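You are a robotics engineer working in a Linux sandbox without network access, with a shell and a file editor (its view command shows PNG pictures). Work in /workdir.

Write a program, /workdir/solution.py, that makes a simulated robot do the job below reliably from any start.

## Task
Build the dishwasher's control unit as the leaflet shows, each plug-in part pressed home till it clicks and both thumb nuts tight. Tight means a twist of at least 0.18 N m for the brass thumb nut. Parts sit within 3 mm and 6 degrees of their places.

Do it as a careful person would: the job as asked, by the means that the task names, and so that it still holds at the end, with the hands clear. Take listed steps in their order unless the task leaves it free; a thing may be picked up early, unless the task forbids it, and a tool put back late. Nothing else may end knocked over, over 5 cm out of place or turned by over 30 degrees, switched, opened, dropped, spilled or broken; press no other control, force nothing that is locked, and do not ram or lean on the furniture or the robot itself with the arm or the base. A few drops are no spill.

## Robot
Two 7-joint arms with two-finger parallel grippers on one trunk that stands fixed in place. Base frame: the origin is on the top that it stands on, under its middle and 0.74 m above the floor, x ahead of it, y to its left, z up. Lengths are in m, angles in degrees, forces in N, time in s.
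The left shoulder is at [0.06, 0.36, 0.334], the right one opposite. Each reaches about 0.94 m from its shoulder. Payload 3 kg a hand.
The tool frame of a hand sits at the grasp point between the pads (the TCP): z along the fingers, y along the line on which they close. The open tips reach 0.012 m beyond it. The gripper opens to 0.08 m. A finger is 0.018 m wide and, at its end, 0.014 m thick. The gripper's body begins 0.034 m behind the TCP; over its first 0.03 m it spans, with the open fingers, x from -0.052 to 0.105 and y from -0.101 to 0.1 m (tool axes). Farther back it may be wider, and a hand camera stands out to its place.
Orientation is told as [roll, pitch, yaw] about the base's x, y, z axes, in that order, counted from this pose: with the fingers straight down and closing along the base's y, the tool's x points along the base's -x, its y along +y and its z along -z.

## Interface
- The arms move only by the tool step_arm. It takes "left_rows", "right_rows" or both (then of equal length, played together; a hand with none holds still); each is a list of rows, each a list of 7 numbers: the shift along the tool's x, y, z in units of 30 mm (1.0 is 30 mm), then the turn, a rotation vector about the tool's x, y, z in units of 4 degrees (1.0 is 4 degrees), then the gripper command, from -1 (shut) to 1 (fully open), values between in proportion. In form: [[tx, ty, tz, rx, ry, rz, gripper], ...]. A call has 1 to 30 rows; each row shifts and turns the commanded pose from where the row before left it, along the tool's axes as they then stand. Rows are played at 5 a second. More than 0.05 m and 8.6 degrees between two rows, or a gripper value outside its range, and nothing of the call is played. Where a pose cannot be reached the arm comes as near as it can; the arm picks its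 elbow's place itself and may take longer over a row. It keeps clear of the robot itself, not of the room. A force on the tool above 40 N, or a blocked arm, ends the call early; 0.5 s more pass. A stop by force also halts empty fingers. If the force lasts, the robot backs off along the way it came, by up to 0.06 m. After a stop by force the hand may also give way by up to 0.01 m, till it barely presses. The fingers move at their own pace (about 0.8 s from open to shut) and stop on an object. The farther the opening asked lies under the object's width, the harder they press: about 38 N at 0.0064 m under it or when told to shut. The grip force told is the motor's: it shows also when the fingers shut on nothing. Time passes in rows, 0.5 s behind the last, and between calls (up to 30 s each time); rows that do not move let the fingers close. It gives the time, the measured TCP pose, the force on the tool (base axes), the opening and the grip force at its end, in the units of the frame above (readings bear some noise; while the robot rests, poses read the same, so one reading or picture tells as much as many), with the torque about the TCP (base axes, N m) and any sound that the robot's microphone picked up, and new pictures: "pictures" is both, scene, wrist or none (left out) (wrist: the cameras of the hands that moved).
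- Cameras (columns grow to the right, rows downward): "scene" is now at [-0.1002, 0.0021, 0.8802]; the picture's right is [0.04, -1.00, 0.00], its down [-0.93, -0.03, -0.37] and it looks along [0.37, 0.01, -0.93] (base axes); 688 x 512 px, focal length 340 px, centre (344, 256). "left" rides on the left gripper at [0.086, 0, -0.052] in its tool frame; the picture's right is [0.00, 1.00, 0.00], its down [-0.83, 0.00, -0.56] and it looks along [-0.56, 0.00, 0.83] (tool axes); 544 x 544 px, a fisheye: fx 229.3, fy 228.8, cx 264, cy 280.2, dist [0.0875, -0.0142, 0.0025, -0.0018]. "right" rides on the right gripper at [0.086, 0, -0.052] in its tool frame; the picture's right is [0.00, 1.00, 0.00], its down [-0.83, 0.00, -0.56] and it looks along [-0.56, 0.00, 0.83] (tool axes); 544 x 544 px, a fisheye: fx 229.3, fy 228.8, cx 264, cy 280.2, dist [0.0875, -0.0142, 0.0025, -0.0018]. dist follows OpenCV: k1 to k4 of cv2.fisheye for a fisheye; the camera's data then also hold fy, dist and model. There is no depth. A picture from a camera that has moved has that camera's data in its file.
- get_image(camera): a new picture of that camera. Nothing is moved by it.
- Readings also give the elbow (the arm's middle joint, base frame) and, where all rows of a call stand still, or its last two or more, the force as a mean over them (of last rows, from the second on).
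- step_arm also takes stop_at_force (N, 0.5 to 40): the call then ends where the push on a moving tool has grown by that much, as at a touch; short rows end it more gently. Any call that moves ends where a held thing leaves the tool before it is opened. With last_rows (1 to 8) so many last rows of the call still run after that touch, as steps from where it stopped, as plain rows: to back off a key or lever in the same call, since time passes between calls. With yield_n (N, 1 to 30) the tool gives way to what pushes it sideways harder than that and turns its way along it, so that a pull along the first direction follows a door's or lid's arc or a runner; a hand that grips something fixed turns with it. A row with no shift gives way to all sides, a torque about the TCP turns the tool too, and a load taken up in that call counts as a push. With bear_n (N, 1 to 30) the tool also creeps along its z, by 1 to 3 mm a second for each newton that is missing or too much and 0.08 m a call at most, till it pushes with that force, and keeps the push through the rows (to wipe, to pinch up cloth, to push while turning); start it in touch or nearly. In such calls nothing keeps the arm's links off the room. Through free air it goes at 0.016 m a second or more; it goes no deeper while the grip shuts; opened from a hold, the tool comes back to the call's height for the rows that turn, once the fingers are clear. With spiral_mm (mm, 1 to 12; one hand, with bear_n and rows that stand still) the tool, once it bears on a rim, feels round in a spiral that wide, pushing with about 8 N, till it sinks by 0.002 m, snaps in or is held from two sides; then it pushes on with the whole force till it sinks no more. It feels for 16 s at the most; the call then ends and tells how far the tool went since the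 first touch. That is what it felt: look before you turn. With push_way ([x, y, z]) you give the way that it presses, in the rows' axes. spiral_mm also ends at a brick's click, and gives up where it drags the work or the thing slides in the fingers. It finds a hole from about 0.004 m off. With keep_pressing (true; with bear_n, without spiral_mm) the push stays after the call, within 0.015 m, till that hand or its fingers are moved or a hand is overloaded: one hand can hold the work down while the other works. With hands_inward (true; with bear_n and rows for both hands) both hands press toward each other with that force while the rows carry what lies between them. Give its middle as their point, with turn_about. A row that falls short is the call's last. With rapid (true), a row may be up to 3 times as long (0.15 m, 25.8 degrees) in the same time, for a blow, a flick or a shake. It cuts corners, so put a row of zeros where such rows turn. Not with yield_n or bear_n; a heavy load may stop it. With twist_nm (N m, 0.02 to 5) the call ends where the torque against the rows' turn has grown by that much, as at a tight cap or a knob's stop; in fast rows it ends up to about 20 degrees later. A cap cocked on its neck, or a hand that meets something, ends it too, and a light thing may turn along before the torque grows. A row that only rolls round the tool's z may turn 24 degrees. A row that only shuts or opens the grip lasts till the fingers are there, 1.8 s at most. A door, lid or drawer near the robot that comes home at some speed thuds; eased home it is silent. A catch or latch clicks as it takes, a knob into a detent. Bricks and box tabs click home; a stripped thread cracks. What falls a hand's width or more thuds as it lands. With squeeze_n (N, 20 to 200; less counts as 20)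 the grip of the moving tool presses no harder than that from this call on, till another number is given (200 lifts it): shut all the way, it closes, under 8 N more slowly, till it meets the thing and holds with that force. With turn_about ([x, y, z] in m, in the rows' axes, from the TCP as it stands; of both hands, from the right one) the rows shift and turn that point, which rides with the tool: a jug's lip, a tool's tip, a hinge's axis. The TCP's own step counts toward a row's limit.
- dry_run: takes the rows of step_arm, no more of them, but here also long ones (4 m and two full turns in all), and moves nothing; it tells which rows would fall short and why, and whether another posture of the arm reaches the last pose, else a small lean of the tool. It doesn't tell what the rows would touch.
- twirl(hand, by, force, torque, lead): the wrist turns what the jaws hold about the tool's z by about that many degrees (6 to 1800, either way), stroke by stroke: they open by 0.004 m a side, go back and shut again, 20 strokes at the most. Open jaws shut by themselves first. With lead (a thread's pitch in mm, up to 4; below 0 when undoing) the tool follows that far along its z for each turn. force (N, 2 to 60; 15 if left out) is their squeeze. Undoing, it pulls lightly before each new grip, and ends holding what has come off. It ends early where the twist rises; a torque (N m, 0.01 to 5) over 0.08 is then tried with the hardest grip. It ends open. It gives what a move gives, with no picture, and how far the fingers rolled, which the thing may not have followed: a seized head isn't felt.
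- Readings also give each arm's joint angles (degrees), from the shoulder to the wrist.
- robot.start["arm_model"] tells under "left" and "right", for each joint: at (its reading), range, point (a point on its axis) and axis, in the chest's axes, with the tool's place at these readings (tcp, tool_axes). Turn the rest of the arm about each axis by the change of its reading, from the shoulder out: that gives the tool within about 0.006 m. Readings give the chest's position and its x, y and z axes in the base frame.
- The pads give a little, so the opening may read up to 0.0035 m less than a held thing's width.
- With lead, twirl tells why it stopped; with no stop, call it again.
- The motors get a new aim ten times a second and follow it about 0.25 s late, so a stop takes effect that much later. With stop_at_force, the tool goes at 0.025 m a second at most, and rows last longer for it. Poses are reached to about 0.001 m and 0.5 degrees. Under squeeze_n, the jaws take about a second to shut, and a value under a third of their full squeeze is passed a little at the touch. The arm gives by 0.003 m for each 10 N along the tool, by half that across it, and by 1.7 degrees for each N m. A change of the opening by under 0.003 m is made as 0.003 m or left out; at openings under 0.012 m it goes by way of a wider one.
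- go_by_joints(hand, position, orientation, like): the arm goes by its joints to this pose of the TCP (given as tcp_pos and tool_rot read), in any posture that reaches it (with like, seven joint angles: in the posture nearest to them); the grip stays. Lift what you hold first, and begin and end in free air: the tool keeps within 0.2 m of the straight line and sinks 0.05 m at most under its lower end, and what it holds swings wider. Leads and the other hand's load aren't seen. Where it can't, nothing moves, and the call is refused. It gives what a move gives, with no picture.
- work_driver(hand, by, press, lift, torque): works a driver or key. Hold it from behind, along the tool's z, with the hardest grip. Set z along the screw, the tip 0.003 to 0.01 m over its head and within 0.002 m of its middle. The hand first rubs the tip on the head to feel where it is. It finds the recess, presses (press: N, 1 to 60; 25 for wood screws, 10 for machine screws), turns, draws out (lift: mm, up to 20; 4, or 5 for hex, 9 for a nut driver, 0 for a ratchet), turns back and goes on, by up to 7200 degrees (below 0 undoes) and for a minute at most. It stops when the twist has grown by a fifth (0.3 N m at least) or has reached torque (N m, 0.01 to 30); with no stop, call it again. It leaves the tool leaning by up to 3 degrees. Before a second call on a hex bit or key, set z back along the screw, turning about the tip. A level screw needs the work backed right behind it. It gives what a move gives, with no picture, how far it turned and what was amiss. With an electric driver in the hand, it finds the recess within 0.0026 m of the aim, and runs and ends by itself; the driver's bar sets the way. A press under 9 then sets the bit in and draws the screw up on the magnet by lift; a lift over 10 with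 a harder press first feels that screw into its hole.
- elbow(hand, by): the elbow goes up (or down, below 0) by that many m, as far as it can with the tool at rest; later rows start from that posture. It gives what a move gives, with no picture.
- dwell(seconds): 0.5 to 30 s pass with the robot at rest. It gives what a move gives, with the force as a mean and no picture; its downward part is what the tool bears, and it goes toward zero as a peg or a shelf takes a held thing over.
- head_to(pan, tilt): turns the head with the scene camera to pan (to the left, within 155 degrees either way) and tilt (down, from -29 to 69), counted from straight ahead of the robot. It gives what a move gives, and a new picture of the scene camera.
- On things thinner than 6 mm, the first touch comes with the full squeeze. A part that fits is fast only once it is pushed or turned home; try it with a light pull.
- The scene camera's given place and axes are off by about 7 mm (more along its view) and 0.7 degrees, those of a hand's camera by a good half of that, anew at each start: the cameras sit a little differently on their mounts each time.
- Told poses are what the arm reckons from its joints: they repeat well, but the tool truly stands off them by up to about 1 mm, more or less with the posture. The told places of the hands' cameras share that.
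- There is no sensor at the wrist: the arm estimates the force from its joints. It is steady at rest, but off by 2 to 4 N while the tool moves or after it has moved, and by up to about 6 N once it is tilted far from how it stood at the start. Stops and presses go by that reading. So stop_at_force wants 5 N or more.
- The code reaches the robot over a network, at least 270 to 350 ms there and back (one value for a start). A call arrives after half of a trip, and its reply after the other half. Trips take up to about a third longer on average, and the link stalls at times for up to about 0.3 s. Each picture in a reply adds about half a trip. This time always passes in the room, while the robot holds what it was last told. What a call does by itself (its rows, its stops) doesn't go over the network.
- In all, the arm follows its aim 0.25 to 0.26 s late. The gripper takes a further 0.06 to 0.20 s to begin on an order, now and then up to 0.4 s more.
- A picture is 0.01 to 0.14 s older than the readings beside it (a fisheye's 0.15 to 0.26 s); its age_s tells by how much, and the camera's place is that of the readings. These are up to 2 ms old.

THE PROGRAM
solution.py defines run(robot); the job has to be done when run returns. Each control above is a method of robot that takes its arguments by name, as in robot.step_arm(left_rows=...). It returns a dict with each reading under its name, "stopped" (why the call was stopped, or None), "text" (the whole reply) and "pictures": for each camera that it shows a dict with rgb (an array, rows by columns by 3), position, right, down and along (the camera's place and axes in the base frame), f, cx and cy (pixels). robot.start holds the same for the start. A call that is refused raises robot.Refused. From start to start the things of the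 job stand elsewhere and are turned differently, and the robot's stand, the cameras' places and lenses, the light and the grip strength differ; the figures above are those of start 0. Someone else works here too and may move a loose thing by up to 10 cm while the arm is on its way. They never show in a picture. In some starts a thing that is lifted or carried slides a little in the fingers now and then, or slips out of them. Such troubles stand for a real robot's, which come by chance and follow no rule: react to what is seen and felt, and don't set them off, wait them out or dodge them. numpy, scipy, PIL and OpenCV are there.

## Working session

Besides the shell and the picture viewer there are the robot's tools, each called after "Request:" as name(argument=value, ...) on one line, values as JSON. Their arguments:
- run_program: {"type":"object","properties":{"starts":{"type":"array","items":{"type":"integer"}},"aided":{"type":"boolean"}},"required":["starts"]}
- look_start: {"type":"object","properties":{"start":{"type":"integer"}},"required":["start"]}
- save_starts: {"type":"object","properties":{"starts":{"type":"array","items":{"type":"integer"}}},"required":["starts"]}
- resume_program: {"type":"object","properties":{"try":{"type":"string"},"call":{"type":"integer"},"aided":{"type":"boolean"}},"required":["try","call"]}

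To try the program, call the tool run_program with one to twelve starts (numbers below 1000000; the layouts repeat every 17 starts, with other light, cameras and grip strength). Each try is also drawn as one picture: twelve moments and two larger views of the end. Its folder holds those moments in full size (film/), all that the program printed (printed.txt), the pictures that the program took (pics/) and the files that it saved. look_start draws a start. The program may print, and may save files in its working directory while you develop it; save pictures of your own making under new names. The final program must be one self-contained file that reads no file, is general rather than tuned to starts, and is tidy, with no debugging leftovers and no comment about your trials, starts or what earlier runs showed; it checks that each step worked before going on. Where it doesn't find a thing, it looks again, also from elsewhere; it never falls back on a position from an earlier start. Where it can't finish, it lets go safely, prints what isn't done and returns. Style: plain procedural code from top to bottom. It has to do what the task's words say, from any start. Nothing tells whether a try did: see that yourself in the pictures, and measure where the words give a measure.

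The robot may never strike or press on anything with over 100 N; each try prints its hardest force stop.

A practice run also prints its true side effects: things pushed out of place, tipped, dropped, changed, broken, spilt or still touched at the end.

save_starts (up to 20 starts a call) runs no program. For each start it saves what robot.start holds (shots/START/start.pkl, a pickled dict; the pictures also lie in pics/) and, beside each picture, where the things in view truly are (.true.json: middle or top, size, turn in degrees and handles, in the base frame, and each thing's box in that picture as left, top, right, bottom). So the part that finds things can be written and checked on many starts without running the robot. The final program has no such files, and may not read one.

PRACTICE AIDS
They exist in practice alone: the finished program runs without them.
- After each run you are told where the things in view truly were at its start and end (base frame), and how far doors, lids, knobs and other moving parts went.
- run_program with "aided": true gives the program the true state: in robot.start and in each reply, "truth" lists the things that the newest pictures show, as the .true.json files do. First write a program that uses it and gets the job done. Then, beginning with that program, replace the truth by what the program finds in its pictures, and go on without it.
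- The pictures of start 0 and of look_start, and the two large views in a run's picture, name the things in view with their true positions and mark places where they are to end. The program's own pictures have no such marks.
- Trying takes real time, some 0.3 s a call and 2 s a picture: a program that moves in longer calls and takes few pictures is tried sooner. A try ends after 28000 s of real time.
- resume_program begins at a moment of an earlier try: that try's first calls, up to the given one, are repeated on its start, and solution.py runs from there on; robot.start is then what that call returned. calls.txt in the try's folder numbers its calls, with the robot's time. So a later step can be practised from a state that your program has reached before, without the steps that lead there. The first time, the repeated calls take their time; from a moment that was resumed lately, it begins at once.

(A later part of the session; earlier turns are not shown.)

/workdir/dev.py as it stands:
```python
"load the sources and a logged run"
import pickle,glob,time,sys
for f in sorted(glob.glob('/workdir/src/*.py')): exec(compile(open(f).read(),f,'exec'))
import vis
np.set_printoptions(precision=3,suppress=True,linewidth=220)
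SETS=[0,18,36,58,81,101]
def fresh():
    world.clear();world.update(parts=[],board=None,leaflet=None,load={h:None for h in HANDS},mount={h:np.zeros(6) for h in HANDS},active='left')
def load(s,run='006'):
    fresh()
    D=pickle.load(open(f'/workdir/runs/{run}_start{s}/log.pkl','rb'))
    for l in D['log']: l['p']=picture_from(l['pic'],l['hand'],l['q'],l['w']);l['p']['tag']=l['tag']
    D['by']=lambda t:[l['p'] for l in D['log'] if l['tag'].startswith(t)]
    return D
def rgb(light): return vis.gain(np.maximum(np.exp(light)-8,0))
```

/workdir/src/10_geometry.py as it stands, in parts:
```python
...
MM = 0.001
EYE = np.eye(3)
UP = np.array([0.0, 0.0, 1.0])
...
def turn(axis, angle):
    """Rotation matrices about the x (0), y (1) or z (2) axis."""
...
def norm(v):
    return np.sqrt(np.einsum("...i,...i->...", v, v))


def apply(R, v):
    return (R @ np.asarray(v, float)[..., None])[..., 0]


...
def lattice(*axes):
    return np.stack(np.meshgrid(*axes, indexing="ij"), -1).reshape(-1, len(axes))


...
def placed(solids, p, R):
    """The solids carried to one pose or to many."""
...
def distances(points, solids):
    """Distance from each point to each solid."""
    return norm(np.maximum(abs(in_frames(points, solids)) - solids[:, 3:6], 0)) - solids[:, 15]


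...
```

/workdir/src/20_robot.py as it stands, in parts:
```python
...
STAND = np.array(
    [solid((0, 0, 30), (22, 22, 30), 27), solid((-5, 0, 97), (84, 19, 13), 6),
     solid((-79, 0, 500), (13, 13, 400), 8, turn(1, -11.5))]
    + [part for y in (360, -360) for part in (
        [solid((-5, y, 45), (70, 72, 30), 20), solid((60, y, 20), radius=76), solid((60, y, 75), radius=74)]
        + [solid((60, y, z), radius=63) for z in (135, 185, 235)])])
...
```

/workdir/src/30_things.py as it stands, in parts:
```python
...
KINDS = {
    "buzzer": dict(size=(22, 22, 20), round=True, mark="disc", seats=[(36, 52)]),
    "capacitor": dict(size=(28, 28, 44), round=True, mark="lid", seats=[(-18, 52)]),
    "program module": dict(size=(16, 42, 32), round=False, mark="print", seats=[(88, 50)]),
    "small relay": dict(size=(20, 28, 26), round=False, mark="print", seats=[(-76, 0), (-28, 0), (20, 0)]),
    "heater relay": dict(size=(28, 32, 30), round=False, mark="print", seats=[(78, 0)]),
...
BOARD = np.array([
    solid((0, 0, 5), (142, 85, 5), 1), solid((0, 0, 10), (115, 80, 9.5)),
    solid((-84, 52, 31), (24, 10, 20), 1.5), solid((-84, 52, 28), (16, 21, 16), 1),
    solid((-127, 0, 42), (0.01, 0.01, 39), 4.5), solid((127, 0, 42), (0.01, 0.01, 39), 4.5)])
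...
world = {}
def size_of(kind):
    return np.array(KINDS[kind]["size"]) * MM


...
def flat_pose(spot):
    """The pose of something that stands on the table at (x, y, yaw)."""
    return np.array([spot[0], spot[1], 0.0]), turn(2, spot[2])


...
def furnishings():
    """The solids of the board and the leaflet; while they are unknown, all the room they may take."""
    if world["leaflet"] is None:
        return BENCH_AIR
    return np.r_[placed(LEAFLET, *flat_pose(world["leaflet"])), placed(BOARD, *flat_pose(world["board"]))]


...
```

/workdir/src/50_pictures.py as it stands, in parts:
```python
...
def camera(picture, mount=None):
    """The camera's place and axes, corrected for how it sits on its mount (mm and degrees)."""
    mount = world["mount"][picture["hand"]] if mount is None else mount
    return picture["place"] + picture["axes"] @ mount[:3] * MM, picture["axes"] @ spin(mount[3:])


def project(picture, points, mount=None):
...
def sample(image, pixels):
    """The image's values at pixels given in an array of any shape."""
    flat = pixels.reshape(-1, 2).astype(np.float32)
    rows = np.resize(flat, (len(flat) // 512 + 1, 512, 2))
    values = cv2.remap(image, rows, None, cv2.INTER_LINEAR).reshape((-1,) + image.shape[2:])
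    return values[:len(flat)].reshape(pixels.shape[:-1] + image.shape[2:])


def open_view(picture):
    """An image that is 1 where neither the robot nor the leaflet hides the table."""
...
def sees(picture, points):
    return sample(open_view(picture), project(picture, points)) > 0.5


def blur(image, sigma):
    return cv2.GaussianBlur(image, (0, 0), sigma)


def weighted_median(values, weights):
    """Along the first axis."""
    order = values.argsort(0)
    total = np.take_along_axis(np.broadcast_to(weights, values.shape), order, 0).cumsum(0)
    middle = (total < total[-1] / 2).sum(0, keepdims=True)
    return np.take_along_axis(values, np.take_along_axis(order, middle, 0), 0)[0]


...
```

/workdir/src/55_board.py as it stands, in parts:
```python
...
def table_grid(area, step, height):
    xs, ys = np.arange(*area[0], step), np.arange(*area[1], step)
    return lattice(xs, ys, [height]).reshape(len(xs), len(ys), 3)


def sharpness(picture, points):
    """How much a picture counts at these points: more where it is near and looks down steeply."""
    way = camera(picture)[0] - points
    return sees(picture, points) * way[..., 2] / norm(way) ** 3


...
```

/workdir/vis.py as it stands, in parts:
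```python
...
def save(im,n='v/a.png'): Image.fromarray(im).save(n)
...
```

View /workdir/v/a.png

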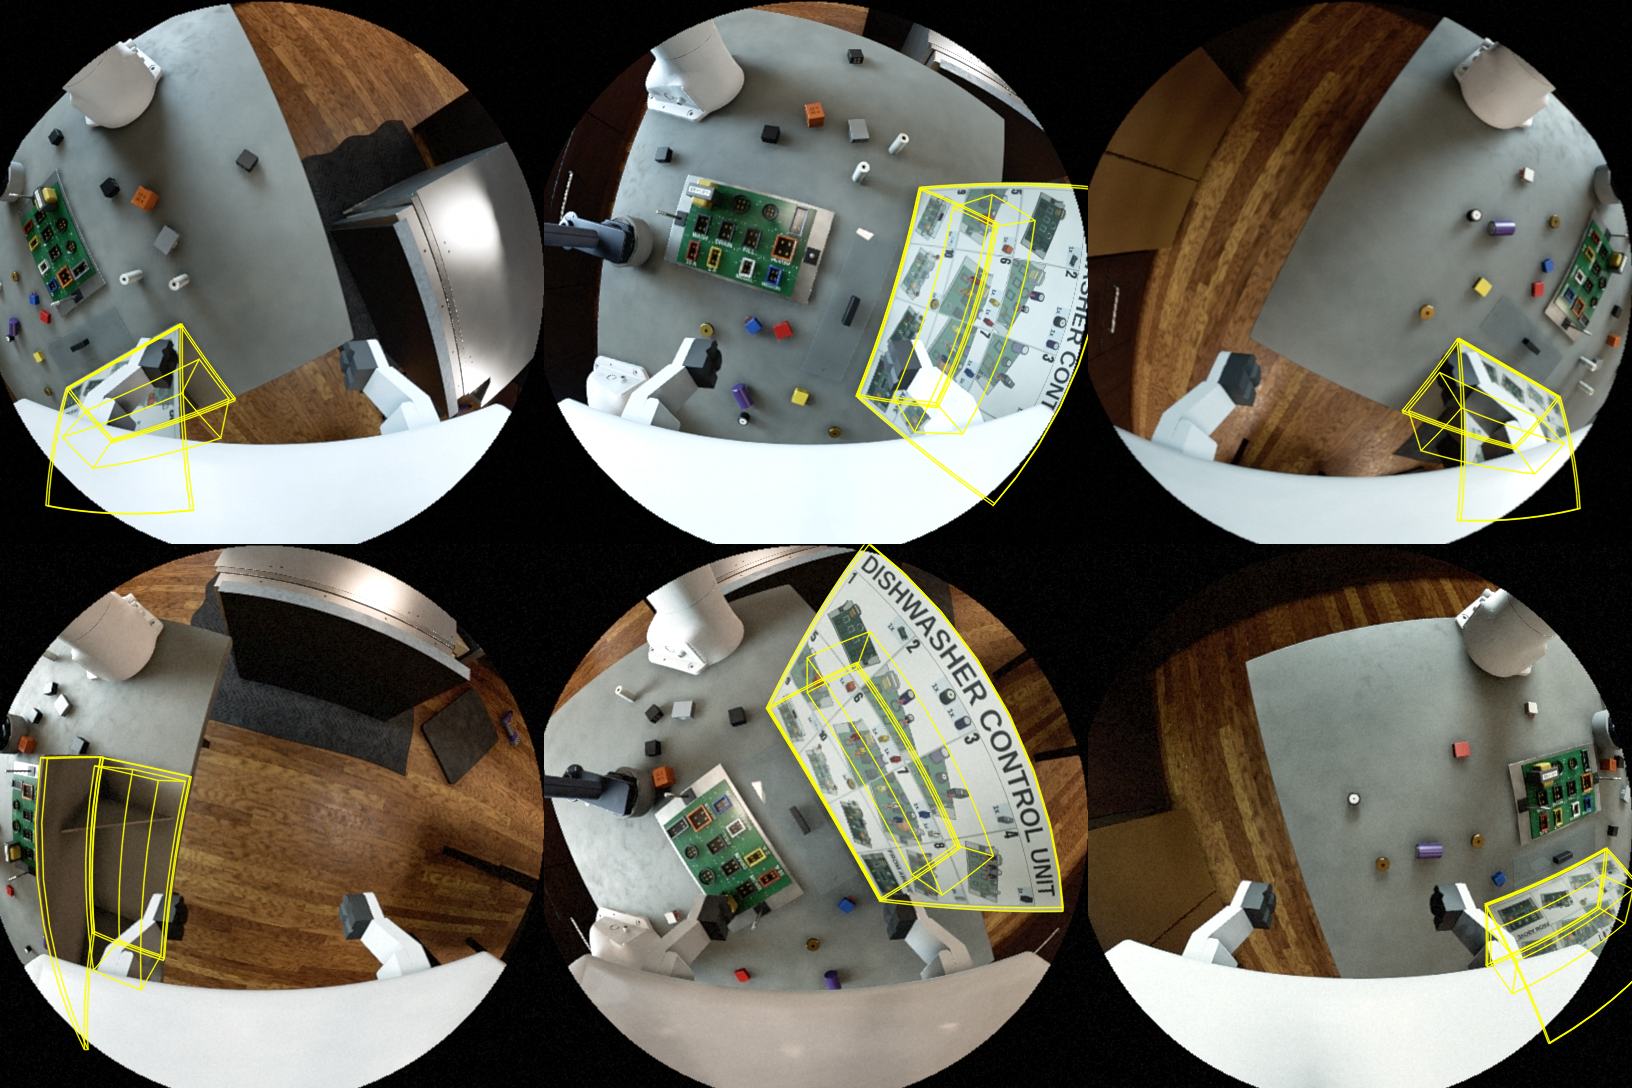

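```bash
cd /workdir && cat > src/60_parts.py <<'E'
# ---------------------------------------------------------------- finding the parts

# The ways a part can rest, by which of its axes is upright.
RESTS = {"standing": EYE, "lying": turn(1, 90), "on edge": turn(0, 90)}


def outline(kind, eyes):
    """Short stretches of a body's edges in its own frame, as seen from each eye.

    Gives their middles, their half lengths as vectors and whether they are in sight."""
    half = size_of(kind) / 2
    if KINDS[kind]["round"]:
        bearing = np.arctan2(eyes[:, 1:2], eyes[:, :1])
        grazing = np.arccos(np.minimum(half[0] / np.maximum(norm(eyes[:, :2]), 1e-6), 1))[:, None]
        rim, side = np.tile(np.arange(12) * np.pi / 6, 2), np.repeat([-1, 1], 3)
        angle = bearing + np.c_[np.broadcast_to(rim, (len(eyes), 24)), side * grazing]
        level = np.r_[np.repeat([-1, 1], 12), np.tile([-2 / 3, 0, 2 / 3], 2)]
        radial = np.stack([np.cos(angle), np.sin(angle), 0 * angle], -1)
        stretch = np.cross(UP, radial) * half[0] * np.pi / 12
        stretch[:, 24:] = UP * half[2] / 3
        shown = (level[:24] * eyes[:, 2:] > half[2]) | (np.cos(rim) > np.cos(grazing))
        return radial * half[0] + level[:, None] * half[2] * UP, stretch, np.c_[shown, np.tile(grazing > 0, 6)]
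    edges = [(np.roll([t, a, b], i), EYE[i]) for i in range(3) for a in (-1, 1) for b in (-1, 1) for t in (-0.6, 0, 0.6)]
    middles, ways = np.array(edges).transpose(1, 0, 2)
    shown = ((middles * eyes[:, None] > half) & (abs(middles) == 1)).any(-1)
    return middles * half, ways * half * 0.3, shown


def edge_evidence(kind, p, R, picture, blur_px=1.0):
    """For each pose: how strongly the picture shows the part's edges, summed and as a mean."""
    eye = camera(picture)[0]
    middles, stretches, shown = outline(kind, np.einsum("nji,nj->ni", R, eye - p))
    keep = shown.any(0)
    middles = p[:, None] + middles[..., keep, :] @ R.transpose(0, 2, 1)
    centre = project(picture, middles)
    along = project(picture, middles + stretches[..., keep, :] @ R.transpose(0, 2, 1)) - centre
    length = norm(along) + 1e-6
    across = along[..., ::-1] * [blur_px, -blur_px] / length[..., None]
    rise = sum(sample(picture["light"], centre + t * along + across) - sample(picture["light"], centre + t * along - across)
               for t in (-0.5, 0.5)) / 2
    weight = shown[:, keep] * length * sample(open_view(picture), centre)
    total = (np.log1p(norm(rise) / 0.12) * weight).sum(1)
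    return total, weight.sum(1)


def tint(picture, p, R, half):
    """The colour of what fills this box, against the table round it (log of the ratio)."""
    inside = p + (lattice(*[[-0.6, 0, 0.6]] * 3) * half) @ R.T
    ring = p * [1, 1, 0] + apply(turn(2, np.arange(0, 360, 9)), [norm(half) + 0.016, 0, 0])
    inside, ring = inside[sees(picture, inside)], ring[sees(picture, ring)]
    if len(inside) < 14 or len(ring) < 10:
        return None
    body, table = (sample(picture["light"], project(picture, points)) for points in (inside, ring))
    split = np.array([[1, -1, 0], [0, -1, 1], [1 / 3, 1 / 3, 1 / 3]]).T
    return np.median(body @ split, 0) - np.median(table @ split, 0)


E
cat > t3.py <<'E'
exec(open('dev.py').read())
CAL=pickle.load(open('cal.pkl','rb'));F={}
for s in SETS:
    D=load(s);world.update(CAL[s])
    for n,pt in enumerate(D['parts']):
        k=pt['kind']
        if s==58 and k=='blue jumper': P=D['by']('survey')
        else: P=[l['p'] for l in D['log']]
        T=[(tint(p,pt['p'],pt['R'],size_of(k)/2),sharpness(p,pt['p'][None])[0],p['tag']) for p in P]
        T=[t for t in T if t[0] is not None and t[1]>1.5]
        sv=[t for t in T if t[2]=='survey']
        F.setdefault(k,[]).append((weighted_median(np.array([t[0] for t in sv]),np.array([t[1] for t in sv])[:,None]),np.array([t[0] for t in T if t[1]>10]).reshape(-1,3),len(sv)))
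np.set_printoptions(precision=2)
for k,v in F.items():
    a=np.array([x[0] for x in v]);b=np.concatenate([x[1] for x in v])
    print('%-15s'%k,'n',min(x[2] for x in v),'med',np.median(a,0),'min',a.min(0),'max',a.max(0),'| close 2%',np.percentile(b,2,0),'98%',np.percentile(b,98,0))
E
python3 t3.py
```

```text
spacer          n 3 med [ 0.02 -0.02  0.4 ] min [-0.05 -0.05 -0.25] max [0.06 0.06 0.68] | close 2% [-0.09 -0.13 -0.64] 98% [0.15 0.08 1.  ]
guard           n 8 med [-0.01  0.05 -0.97] min [-0.04  0.01 -1.08] max [ 0.04  0.09 -0.81] | close 2% [-0.13 -0.02 -2.05] 98% [ 0.09  0.14 -0.68]
small relay     n 5 med [ 0.03  0.05 -1.2 ] min [-0.06  0.   -1.51] max [ 0.07  0.08 -0.95] | close 2% [-0.06 -0.03 -1.72] 98% [ 0.1   0.1  -0.04]
heater relay    n 9 med [ 0.62 -0.7  -0.06] min [ 0.57 -0.78 -0.14] max [ 0.75 -0.55  0.12] | close 2% [ 0.4  -0.93 -1.3 ] 98% [ 0.98 -0.22  0.07]
red fuse        n 7 med [ 1.43 -0.09 -0.52] min [ 1.32 -0.12 -0.62] max [ 1.51 -0.07 -0.45] | close 2% [ 0.18 -0.17 -0.73] 98% [1.72 0.04 0.39]
yellow fuse     n 4 med [ 0.15 -0.97  0.33] min [ 0.14 -1.07  0.2 ] max [ 0.17 -0.92  0.46] | close 2% [ 0.08 -1.19  0.09] 98% [ 0.22 -0.05  0.5 ]
white jumper    n 7 med [ 0.06 -0.    0.66] min [ 0.04 -0.03  0.41] max [0.09 0.02 0.8 ] | close 2% [ 0.05 -0.07 -0.6 ] 98% [0.15 0.04 0.88]
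blue jumper     n 8 med [-0.47  0.7  -0.26] min [-0.6   0.64 -0.34] max [-0.38  0.78 -0.16] | close 2% [-0.74  0.28 -1.35] 98% [-0.04  0.86  0.11]
program module  n 8 med [-0.01  0.07  0.39] min [-0.03  0.02  0.17] max [0.03 0.09 0.43] | close 2% [-0.05 -0.   -0.07] 98% [0.04 0.11 0.51]
capacitor       n 6 med [ 0.29  0.76 -0.39] min [ 0.18  0.68 -0.77] max [ 0.34  0.82 -0.15] | close 2% [ 0.13  0.42 -1.36] 98% [ 0.45  0.88 -0.01]
buzzer          n 5 med [ 0.05  0.01 -0.03] min [ 0.02 -0.02 -0.41] max [0.07 0.01 0.15] | close 2% [-0.08 -0.02 -2.22] 98% [0.1  0.08 0.34]
thumb nut       n 5 med [ 0.35 -0.68 -0.66] min [ 0.26 -0.78 -1.04] max [ 0.4  -0.6  -0.29] | close 2% [ 0.12 -0.96 -1.55] 98% [ 0.53 -0.24  0.32]
```

```bash
cd /workdir && cat >> src/60_parts.py <<'E'
def blobs(pictures, area):
    """Places on the table where the pictures agree that something small stands out."""
    step = 2.5 * MM
    grid = table_grid(area, step, 0.011)
    total, weights = 0, 1e-6
    for picture in pictures:
        weight = sharpness(picture, grid)
        flat = sample(picture["light"], project(picture, grid))
        ground = cv2.medianBlur(np.clip((flat - 2) * 70, 0, 255).astype(np.uint8), 29) / 70 + 2
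        total, weights = total + weight * np.minimum(norm(flat - ground), 0.6), weights + weight
    mean = blur(total / np.maximum(weights, 1), 1.6)
    standing_out = mean - 0.7 * blur(mean, 9)
    peaks = (standing_out == cv2.dilate(standing_out, np.ones((9, 9)))) & (standing_out > 0.06)
    places = grid[peaks][np.argsort(-standing_out[peaks])]
    world["dev"] = standing_out, grid
    return places[distances(places, np.r_[STAND, furnishings()]).min(1) > 0.004]


E
cat > t3.py <<'E'
exec(open('dev.py').read())
CAL=pickle.load(open('cal.pkl','rb'));ims=[]
for s in SETS:
    D=load(s);world.update(CAL[s]);t=time.time()
    B=blobs(D['by']('survey')+D['by']('board'),WORK_AREA);m,g=world['dev']
    im=np.dstack([np.clip(m*600,0,255).astype(np.uint8)]*3).copy()
    for b in B: cv2.circle(im,tuple(((b-g[0,0])[1::-1]/.0025).round().astype(int).tolist()),8,(255,255,0),1)
    ims.append(im[::-1,::-1])
    d=[(round(1e3*norm(B[:,:2]-p['p'][:2]).min()),norm(B[:,:2]-p['p'][:2]).argmin(),p['kind']) for p in D['parts']]
    print(s,len(B),round(time.time()-t,1),[(a,int(b),k[:3]) for a,b,k in d if a>6 or b>20])
vis.save(vis.grid(ims,3))
E
python3 t3.py
```

```text
0 576 5.2 [(1, 27, 'spa'), (5, 41, 'spa'), (16, 40, 'gua'), (13, 19, 'sma'), (11, 22, 'sma'), (10, 21, 'sma'), (9, 35, 'hea'), (7, 9, 'yel'), (7, 6, 'whi'), (7, 7, 'blu'), (26, 104, 'pro'), (16, 50, 'cap')]
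18 532 5.2 [(7, 39, 'spa'), (5, 22, 'spa'), (16, 17, 'gua'), (16, 28, 'sma'), (11, 41, 'sma'), (5, 35, 'red'), (11, 34, 'yel'), (10, 5, 'whi'), (14, 50, 'pro'), (16, 33, 'cap'), (2, 21, 'buz'), (17, 51, 'sma'), (10, 43, 'hea')]
36 524 5.2 [(3, 29, 'spa'), (1, 28, 'spa'), (16, 25, 'gua'), (12, 16, 'sma'), (8, 11, 'sma'), (12, 20, 'sma'), (11, 39, 'hea'), (9, 24, 'red'), (5, 45, 'pro'), (19, 40, 'cap'), (2, 27, 'buz')]
58 540 5.0 [(7, 25, 'spa'), (6, 52, 'spa'), (16, 13, 'gua'), (11, 22, 'sma'), (9, 17, 'sma'), (11, 4, 'sma'), (12, 42, 'hea'), (7, 10, 'red'), (8, 7, 'blu'), (13, 41, 'pro'), (10, 31, 'cap'), (10, 23, 'buz')]
81 565 5.1 [(9, 30, 'spa'), (13, 65, 'spa'), (18, 8, 'gua'), (12, 31, 'sma'), (9, 19, 'sma'), (17, 21, 'sma'), (8, 32, 'hea'), (11, 13, 'red'), (8, 5, 'whi'), (10, 56, 'pro'), (19, 59, 'cap'), (11, 10, 'buz')]
101 590 4.9 [(15, 15, 'spa'), (17, 18, 'gua'), (9, 19, 'sma'), (11, 17, 'sma'), (16, 51, 'hea'), (9, 8, 'whi'), (8, 9, 'blu'), (4, 46, 'pro'), (16, 38, 'cap'), (9, 27, 'spa'), (12, 45, 'sma')]
```

View /workdir/v/a.png

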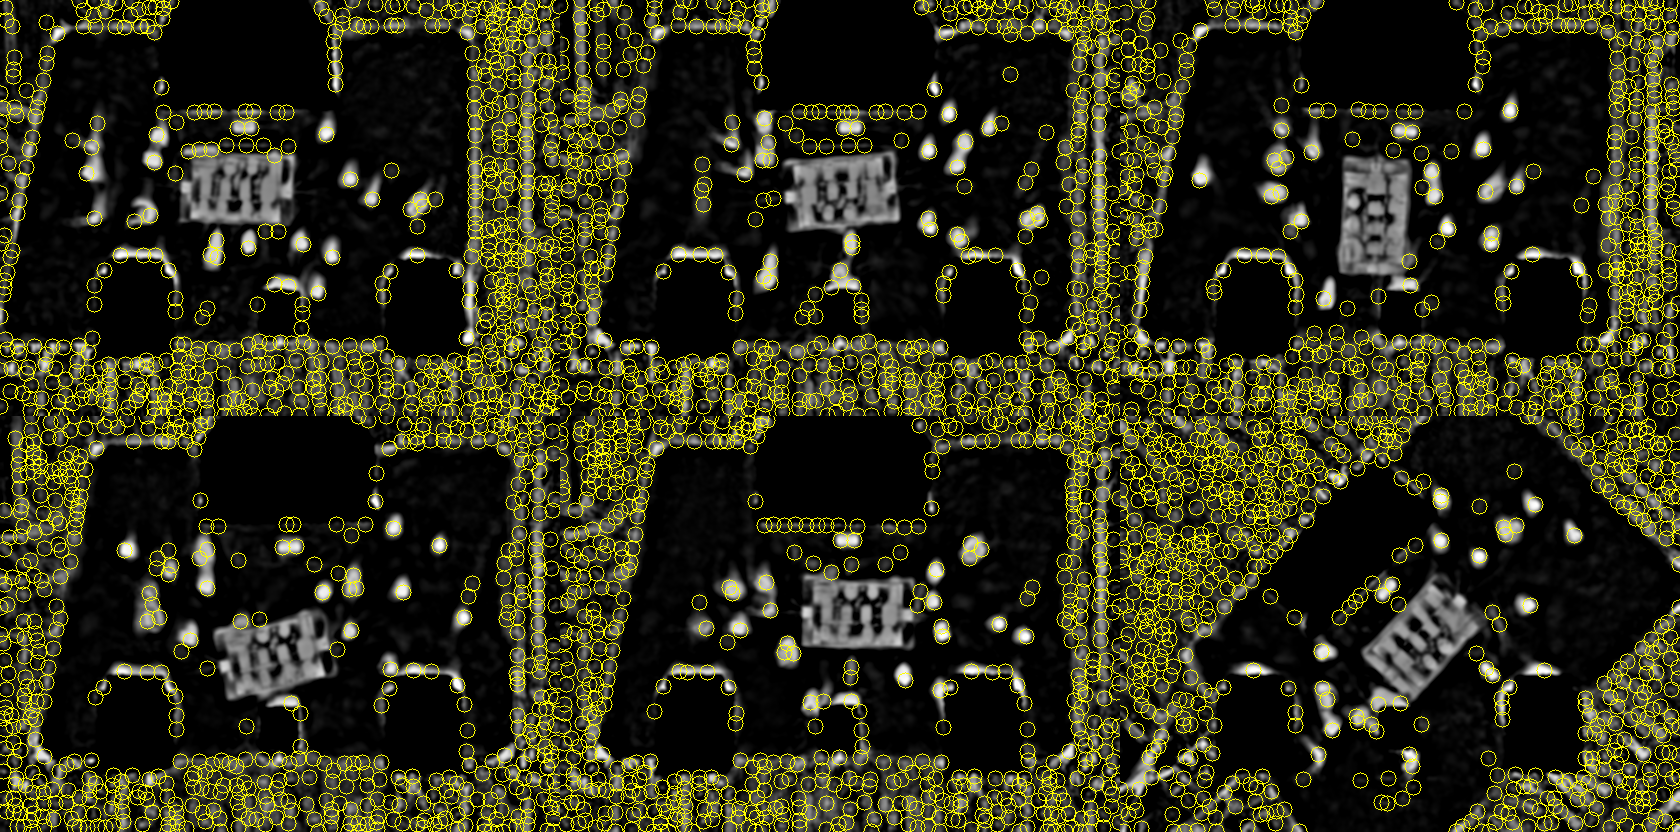

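```bash
cd /workdir && python3 - <<'E'
s=open('src/60_parts.py').read()
a=s.index("def blobs")
s=s[:a]+'''def blobs(pictures, area):
    """Places where the pictures agree that something small stands on the plain table."""
    step = 2.5 * MM
    grid = table_grid(area, step, 0.012)
    total, weights = 0, 1e-6
    for picture in pictures:
        smooth = blur(picture["light"], 0.8)
        slope = np.hypot(*(norm(cv2.Sobel(smooth, -1, *way, scale=1 / 8)) for way in ((1, 0), (0, 1))))
        weight, pixels = sharpness(picture, grid), project(picture, grid)
        total, weights = total + weight * sample(np.clip(slope - 0.015, 0, 0.06), pixels), weights + weight
    edges = total / weights / 0.06
    known = (weights > 1) & (distances(grid.reshape(-1, 3), BOARD_ON()).min(1) > 0.003).reshape(weights.shape)
    busy = blur(edges * known, 3.6)
    plain = blur(1.0 * known * (blur(edges, 1.5) < 0.1), 14) / (blur(1.0 * known, 14) + 1e-3)
    peaks = (busy == cv2.dilate(busy, np.ones((9, 9)))) & (busy > 0.1) & (plain > 0.25) & known
    world["dev"] = busy, grid
    return grid[peaks][np.argsort(-(busy * plain)[peaks])]


def BOARD_ON(): return placed(BOARD[:1], *flat_pose(world["board"]))
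'''
open('src/60_parts.py','w').write(s)
E
sed -i 's/m\*600/m*300/' t3.py; python3 t3.py
```

```text
0 31 4.3 [(127, 2, 'spa'), (94, 22, 'spa'), (168, 16, 'gua'), (149, 22, 'sma'), (103, 22, 'sma'), (122, 22, 'sma'), (22, 4, 'hea'), (80, 4, 'red'), (153, 8, 'yel'), (94, 26, 'whi'), (148, 6, 'blu'), (133, 30, 'pro'), (174, 6, 'cap'), (145, 26, 'buz'), (133, 12, 'thu'), (76, 26, 'thu')]
18 19 4.5 [(104, 10, 'spa'), (141, 18, 'spa'), (198, 9, 'gua'), (103, 3, 'sma'), (93, 14, 'sma'), (79, 7, 'red'), (173, 2, 'yel'), (16, 0, 'whi'), (142, 9, 'blu'), (112, 10, 'pro'), (246, 7, 'cap'), (149, 16, 'buz'), (111, 9, 'thu'), (85, 2, 'thu'), (123, 12, 'sma'), (27, 4, 'hea')]
36 33 4.1 [(111, 30, 'spa'), (131, 3, 'spa'), (130, 29, 'gua'), (21, 14, 'sma'), (20, 5, 'sma'), (28, 4, 'sma'), (91, 14, 'hea'), (62, 19, 'red'), (20, 9, 'yel'), (21, 2, 'whi'), (8, 19, 'blu'), (155, 14, 'pro'), (65, 8, 'cap'), (9, 8, 'buz')]
58 21 4.3 [(180, 17, 'spa'), (170, 17, 'spa'), (112, 13, 'gua'), (96, 12, 'sma'), (117, 6, 'sma'), (63, 17, 'sma'), (113, 13, 'hea'), (68, 10, 'red'), (19, 0, 'yel'), (41, 9, 'whi'), (16, 1, 'blu'), (197, 12, 'pro'), (109, 4, 'cap'), (10, 4, 'buz'), (101, 18, 'thu')]
81 33 4.1 [(70, 26, 'spa'), (109, 32, 'spa'), (128, 28, 'gua'), (110, 26, 'sma'), (143, 7, 'sma'), (27, 8, 'sma'), (126, 29, 'hea'), (16, 3, 'red'), (24, 0, 'yel'), (16, 6, 'whi'), (69, 6, 'blu'), (28, 7, 'pro'), (85, 30, 'cap'), (16, 5, 'buz'), (148, 6, 'thu')]
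101 40 4.1 [(7, 3, 'spa'), (78, 23, 'gua'), (83, 3, 'sma'), (95, 34, 'sma'), (125, 12, 'hea'), (97, 39, 'red'), (84, 38, 'yel'), (108, 27, 'whi'), (170, 38, 'blu'), (95, 14, 'pro'), (85, 5, 'cap'), (7, 1, 'buz'), (103, 39, 'thu'), (11, 4, 'spa'), (144, 3, 'sma')]
```

View /workdir/v/a.png

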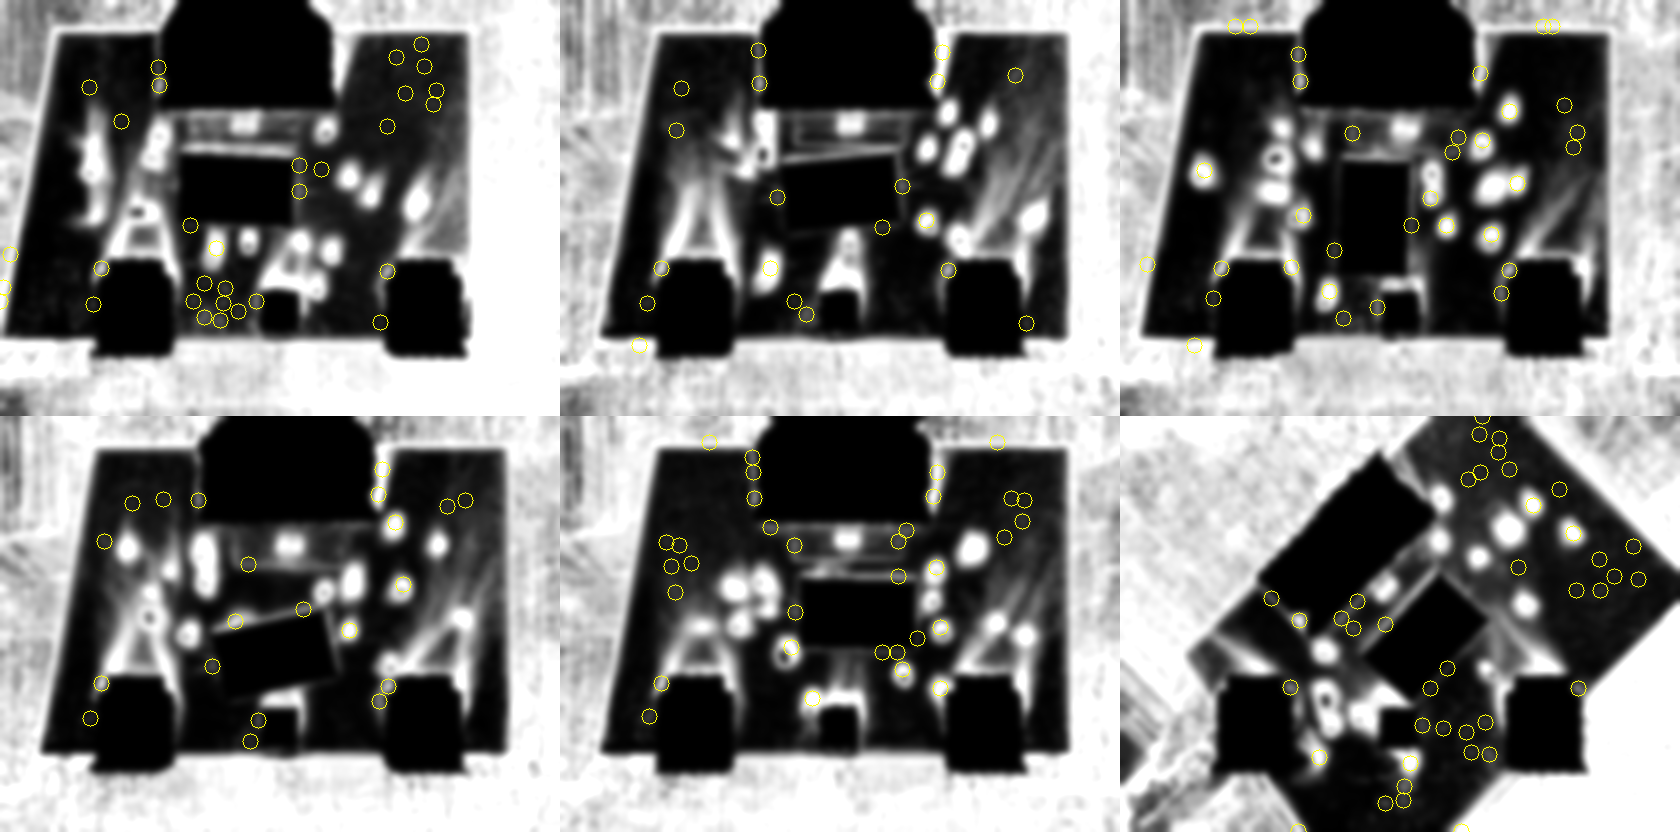

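```bash
cd /workdir && python3 - <<'E'
s=open('src/60_parts.py').read()
a=s.index("def blobs")
s=s[:a]+'''def edge_map(pictures, grid):
    """Sharp edges on which the pictures agree in this level, as vectors of twice their angle."""
    total, weights = 0, 0
    for picture in pictures:
        flat = sample(picture["light"], project(picture, grid))
        fine = blur(flat, 0.7) - blur(flat, 3)
        gx, gy = (cv2.Sobel(fine, -1, *way, scale=1 / 8) for way in ((0, 1), (1, 0)))
        xx, xy, yy = (np.einsum("ijk,ijk->ij", a, b) for a, b in ((gx, gx), (gx, gy), (gy, gy)))
        weight = cv2.resize(sharpness(picture, grid[::3, ::3]), xx.shape[::-1])
        total, weights = total + np.dstack([xx - yy, 2 * xy]) * (weight / (xx + yy + 0.03 ** 2))[..., None], weights + weight
    return (total / (weights[..., None] + 1.5)).astype(np.float32)


def likely_spots(kind, rest, pictures, area, maps):
    """The spots where the outline of the part's upper face shows best."""
    step = 2 * MM
    half = abs(RESTS[rest]) @ size_of(kind) / 2
    upright_round = KINDS[kind]["round"] and rest == "standing"
    level = round(half[2] * (1 if KINDS[kind]["round"] and not upright_round else 2) / 0.007) * 0.007
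    grid = table_grid(area, step, level)
    if level not in maps:
        maps[level] = edge_map(pictures, grid)
    edges = maps[level]
    angles = np.repeat([0, 90, 180, 270], 4) + np.tile([-33, -11, 11, 33], 4)
    rim = apply(turn(2, angles), [1, 0, 0])
    if not upright_round:
        angles, rim = np.repeat([0, 90, 180, 270], 4), rim / abs(rim).max(1)[:, None]
    best, yaws = np.zeros(edges.shape[:2], np.float32), np.zeros(edges.shape[:2])
    for yaw in [0] if upright_round else range(0, 180, 12):
        sides = np.zeros((4,) + best.shape, np.float32)
        for k, (point, angle) in enumerate(zip(rim * half @ turn(2, yaw).T / step, np.radians(2 * (angles + yaw)))):
            across = edges @ np.float32([np.cos(angle), np.sin(angle)])
            sides[k // 4] += cv2.warpAffine(across, np.array([[1, 0, -point[1]], [0, 1, -point[0]]]), best.shape[::-1])
        score = np.sqrt(np.maximum(sides / 4, 0)).mean(0) ** 2
        yaws[score > best], best = yaw, np.maximum(best, score)
    peaks = (best == cv2.dilate(best, np.ones((11, 11)))) & (best > 0.08)
    spots = np.c_[grid[peaks][:, :2], yaws[peaks]][np.argsort(-best[peaks])]
    free = distances(spots * [1, 1, 0] + 0.005 * UP, np.r_[STAND, furnishings()]).min(1) > 0.002
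    world["dev"] = np.sort(best[peaks])[::-1][free]
    return spots[free]


'''
open('src/60_parts.py','w').write(s)
E
cat > t3.py <<'E'
exec(open('dev.py').read())
CAL=pickle.load(open('cal.pkl','rb'));ims=[]
for s in SETS:
    D=load(s);world.update(CAL[s]);t=time.time();maps={};out=[]
    for k in KINDS:
        T=[p for p in D['parts'] if p['kind']==k]
        if not T: continue
        B=likely_spots(k,'lying' if T[0]['x']['tilt']>45 else 'standing',D['by']('survey')+D['by']('board'),WORK_AREA,maps)
        for p in T:
            d=norm(B[:,:2]-p['p'][:2]);out.append('%s %.0f #%d/%d %.2f'%(k[:3],d.min()*1e3,d.argmin(),len(B),world['dev'][d.argmin()]))
    print(s,round(time.time()-t,1),'; '.join(out))
    if s in (0,101):
        for h in sorted(maps): ims.append(np.clip(norm(maps[h])*400,0,255).astype(np.uint8)[::-1,::-1])
print(list(maps))
vis.save(cv2.resize(vis.grid([ims[i] for i in(0,1,3,4,5,7)],3),None,fx=.85,fy=.85,interpolation=cv2.INTER_AREA))
E
python3 t3.py
```

```text
0 9.4 buz 1 #0/1069 0.67; cap 4 #7/992 0.38; pro 2 #0/992 0.69; sma 3 #1/1032 0.62; sma 2 #2/1032 0.61; sma 1 #0/1032 0.64; hea 3 #0/1002 0.79; yel 2 #1/1041 0.71; red 2 #0/1041 0.79; blu 4 #0/1022 0.68; whi 5 #3/1022 0.52; spa 2 #0/1268 0.67; spa 4 #1/1268 0.60; gua 1 #0/1257 0.51; thu 1 #0/916 0.63; thu 1 #1/916 0.60
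18 9.3 buz 3 #0/989 0.69; cap 1 #5/933 0.45; pro 1 #0/912 0.73; sma 1 #1/942 0.66; sma 0 #0/942 0.76; sma 0 #10/942 0.37; hea 2 #0/948 0.69; yel 1 #3/951 0.64; red 1 #2/951 0.66; blu 5 #1/1010 0.63; whi 5 #0/1010 0.81; spa 3 #1/1301 0.54; spa 1 #0/1301 0.55; gua 0 #0/1156 0.56; thu 5 #0/862 0.60; thu 4 #1/862 0.55
36 9.0 buz 1 #0/981 0.64; cap 4 #49/856 0.25; pro 1 #0/830 0.72; sma 4 #0/933 0.74; sma 2 #2/933 0.53; sma 3 #1/933 0.63; hea 4 #0/891 0.65; yel 2 #1/934 0.62; red 2 #0/934 0.63; blu 5 #0/930 0.70; whi 4 #4/930 0.50; spa 2 #1/1202 0.48; spa 3 #0/1202 0.50; gua 3 #0/1078 0.50; thu 2 #1/805 0.54
58 9.3 buz 1 #0/985 0.62; cap 1 #6/904 0.36; pro 2 #0/899 0.56; sma 2 #0/930 0.58; sma 4 #1/930 0.50; sma 2 #2/930 0.44; hea 3 #0/922 0.52; yel 1 #2/940 0.58; red 2 #0/940 0.66; blu 7 #3/991 0.47; whi 5 #0/991 0.58; spa 2 #0/1262 0.57; spa 2 #1/1262 0.52; gua 3 #0/1150 0.48; thu 2 #1/839 0.50
81 9.5 buz 4 #0/1036 0.49; cap 1 #7/873 0.38; pro 1 #0/831 0.79; sma 0 #1/976 0.65; sma 2 #0/976 0.66; sma 3 #3/976 0.53; hea 2 #0/935 0.63; yel 3 #0/959 0.82; red 2 #1/959 0.69; blu 4 #0/969 0.75; whi 4 #3/969 0.49; spa 4 #0/1248 0.57; spa 2 #1/1248 0.56; gua 1 #0/1108 0.56; thu 1 #1/834 0.52
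101 9.5 buz 5 #0/1032 0.63; cap 5 #12/998 0.33; pro 1 #0/942 0.67; sma 1 #1/1046 0.68; sma 2 #2/1046 0.65; sma 2 #0/1046 0.68; hea 1 #0/1043 0.76; yel 4 #2/1033 0.58; red 4 #1/1033 0.66; blu 8 #2/1069 0.55; whi 6 #0/1069 0.86; spa 2 #0/1350 0.60; spa 4 #1/1350 0.56; gua 1 #0/1247 0.52; thu 5 #0/898 0.58; thu 4 #3/898 0.49
[0.021, 0.014, 0.028, 0.049]
```

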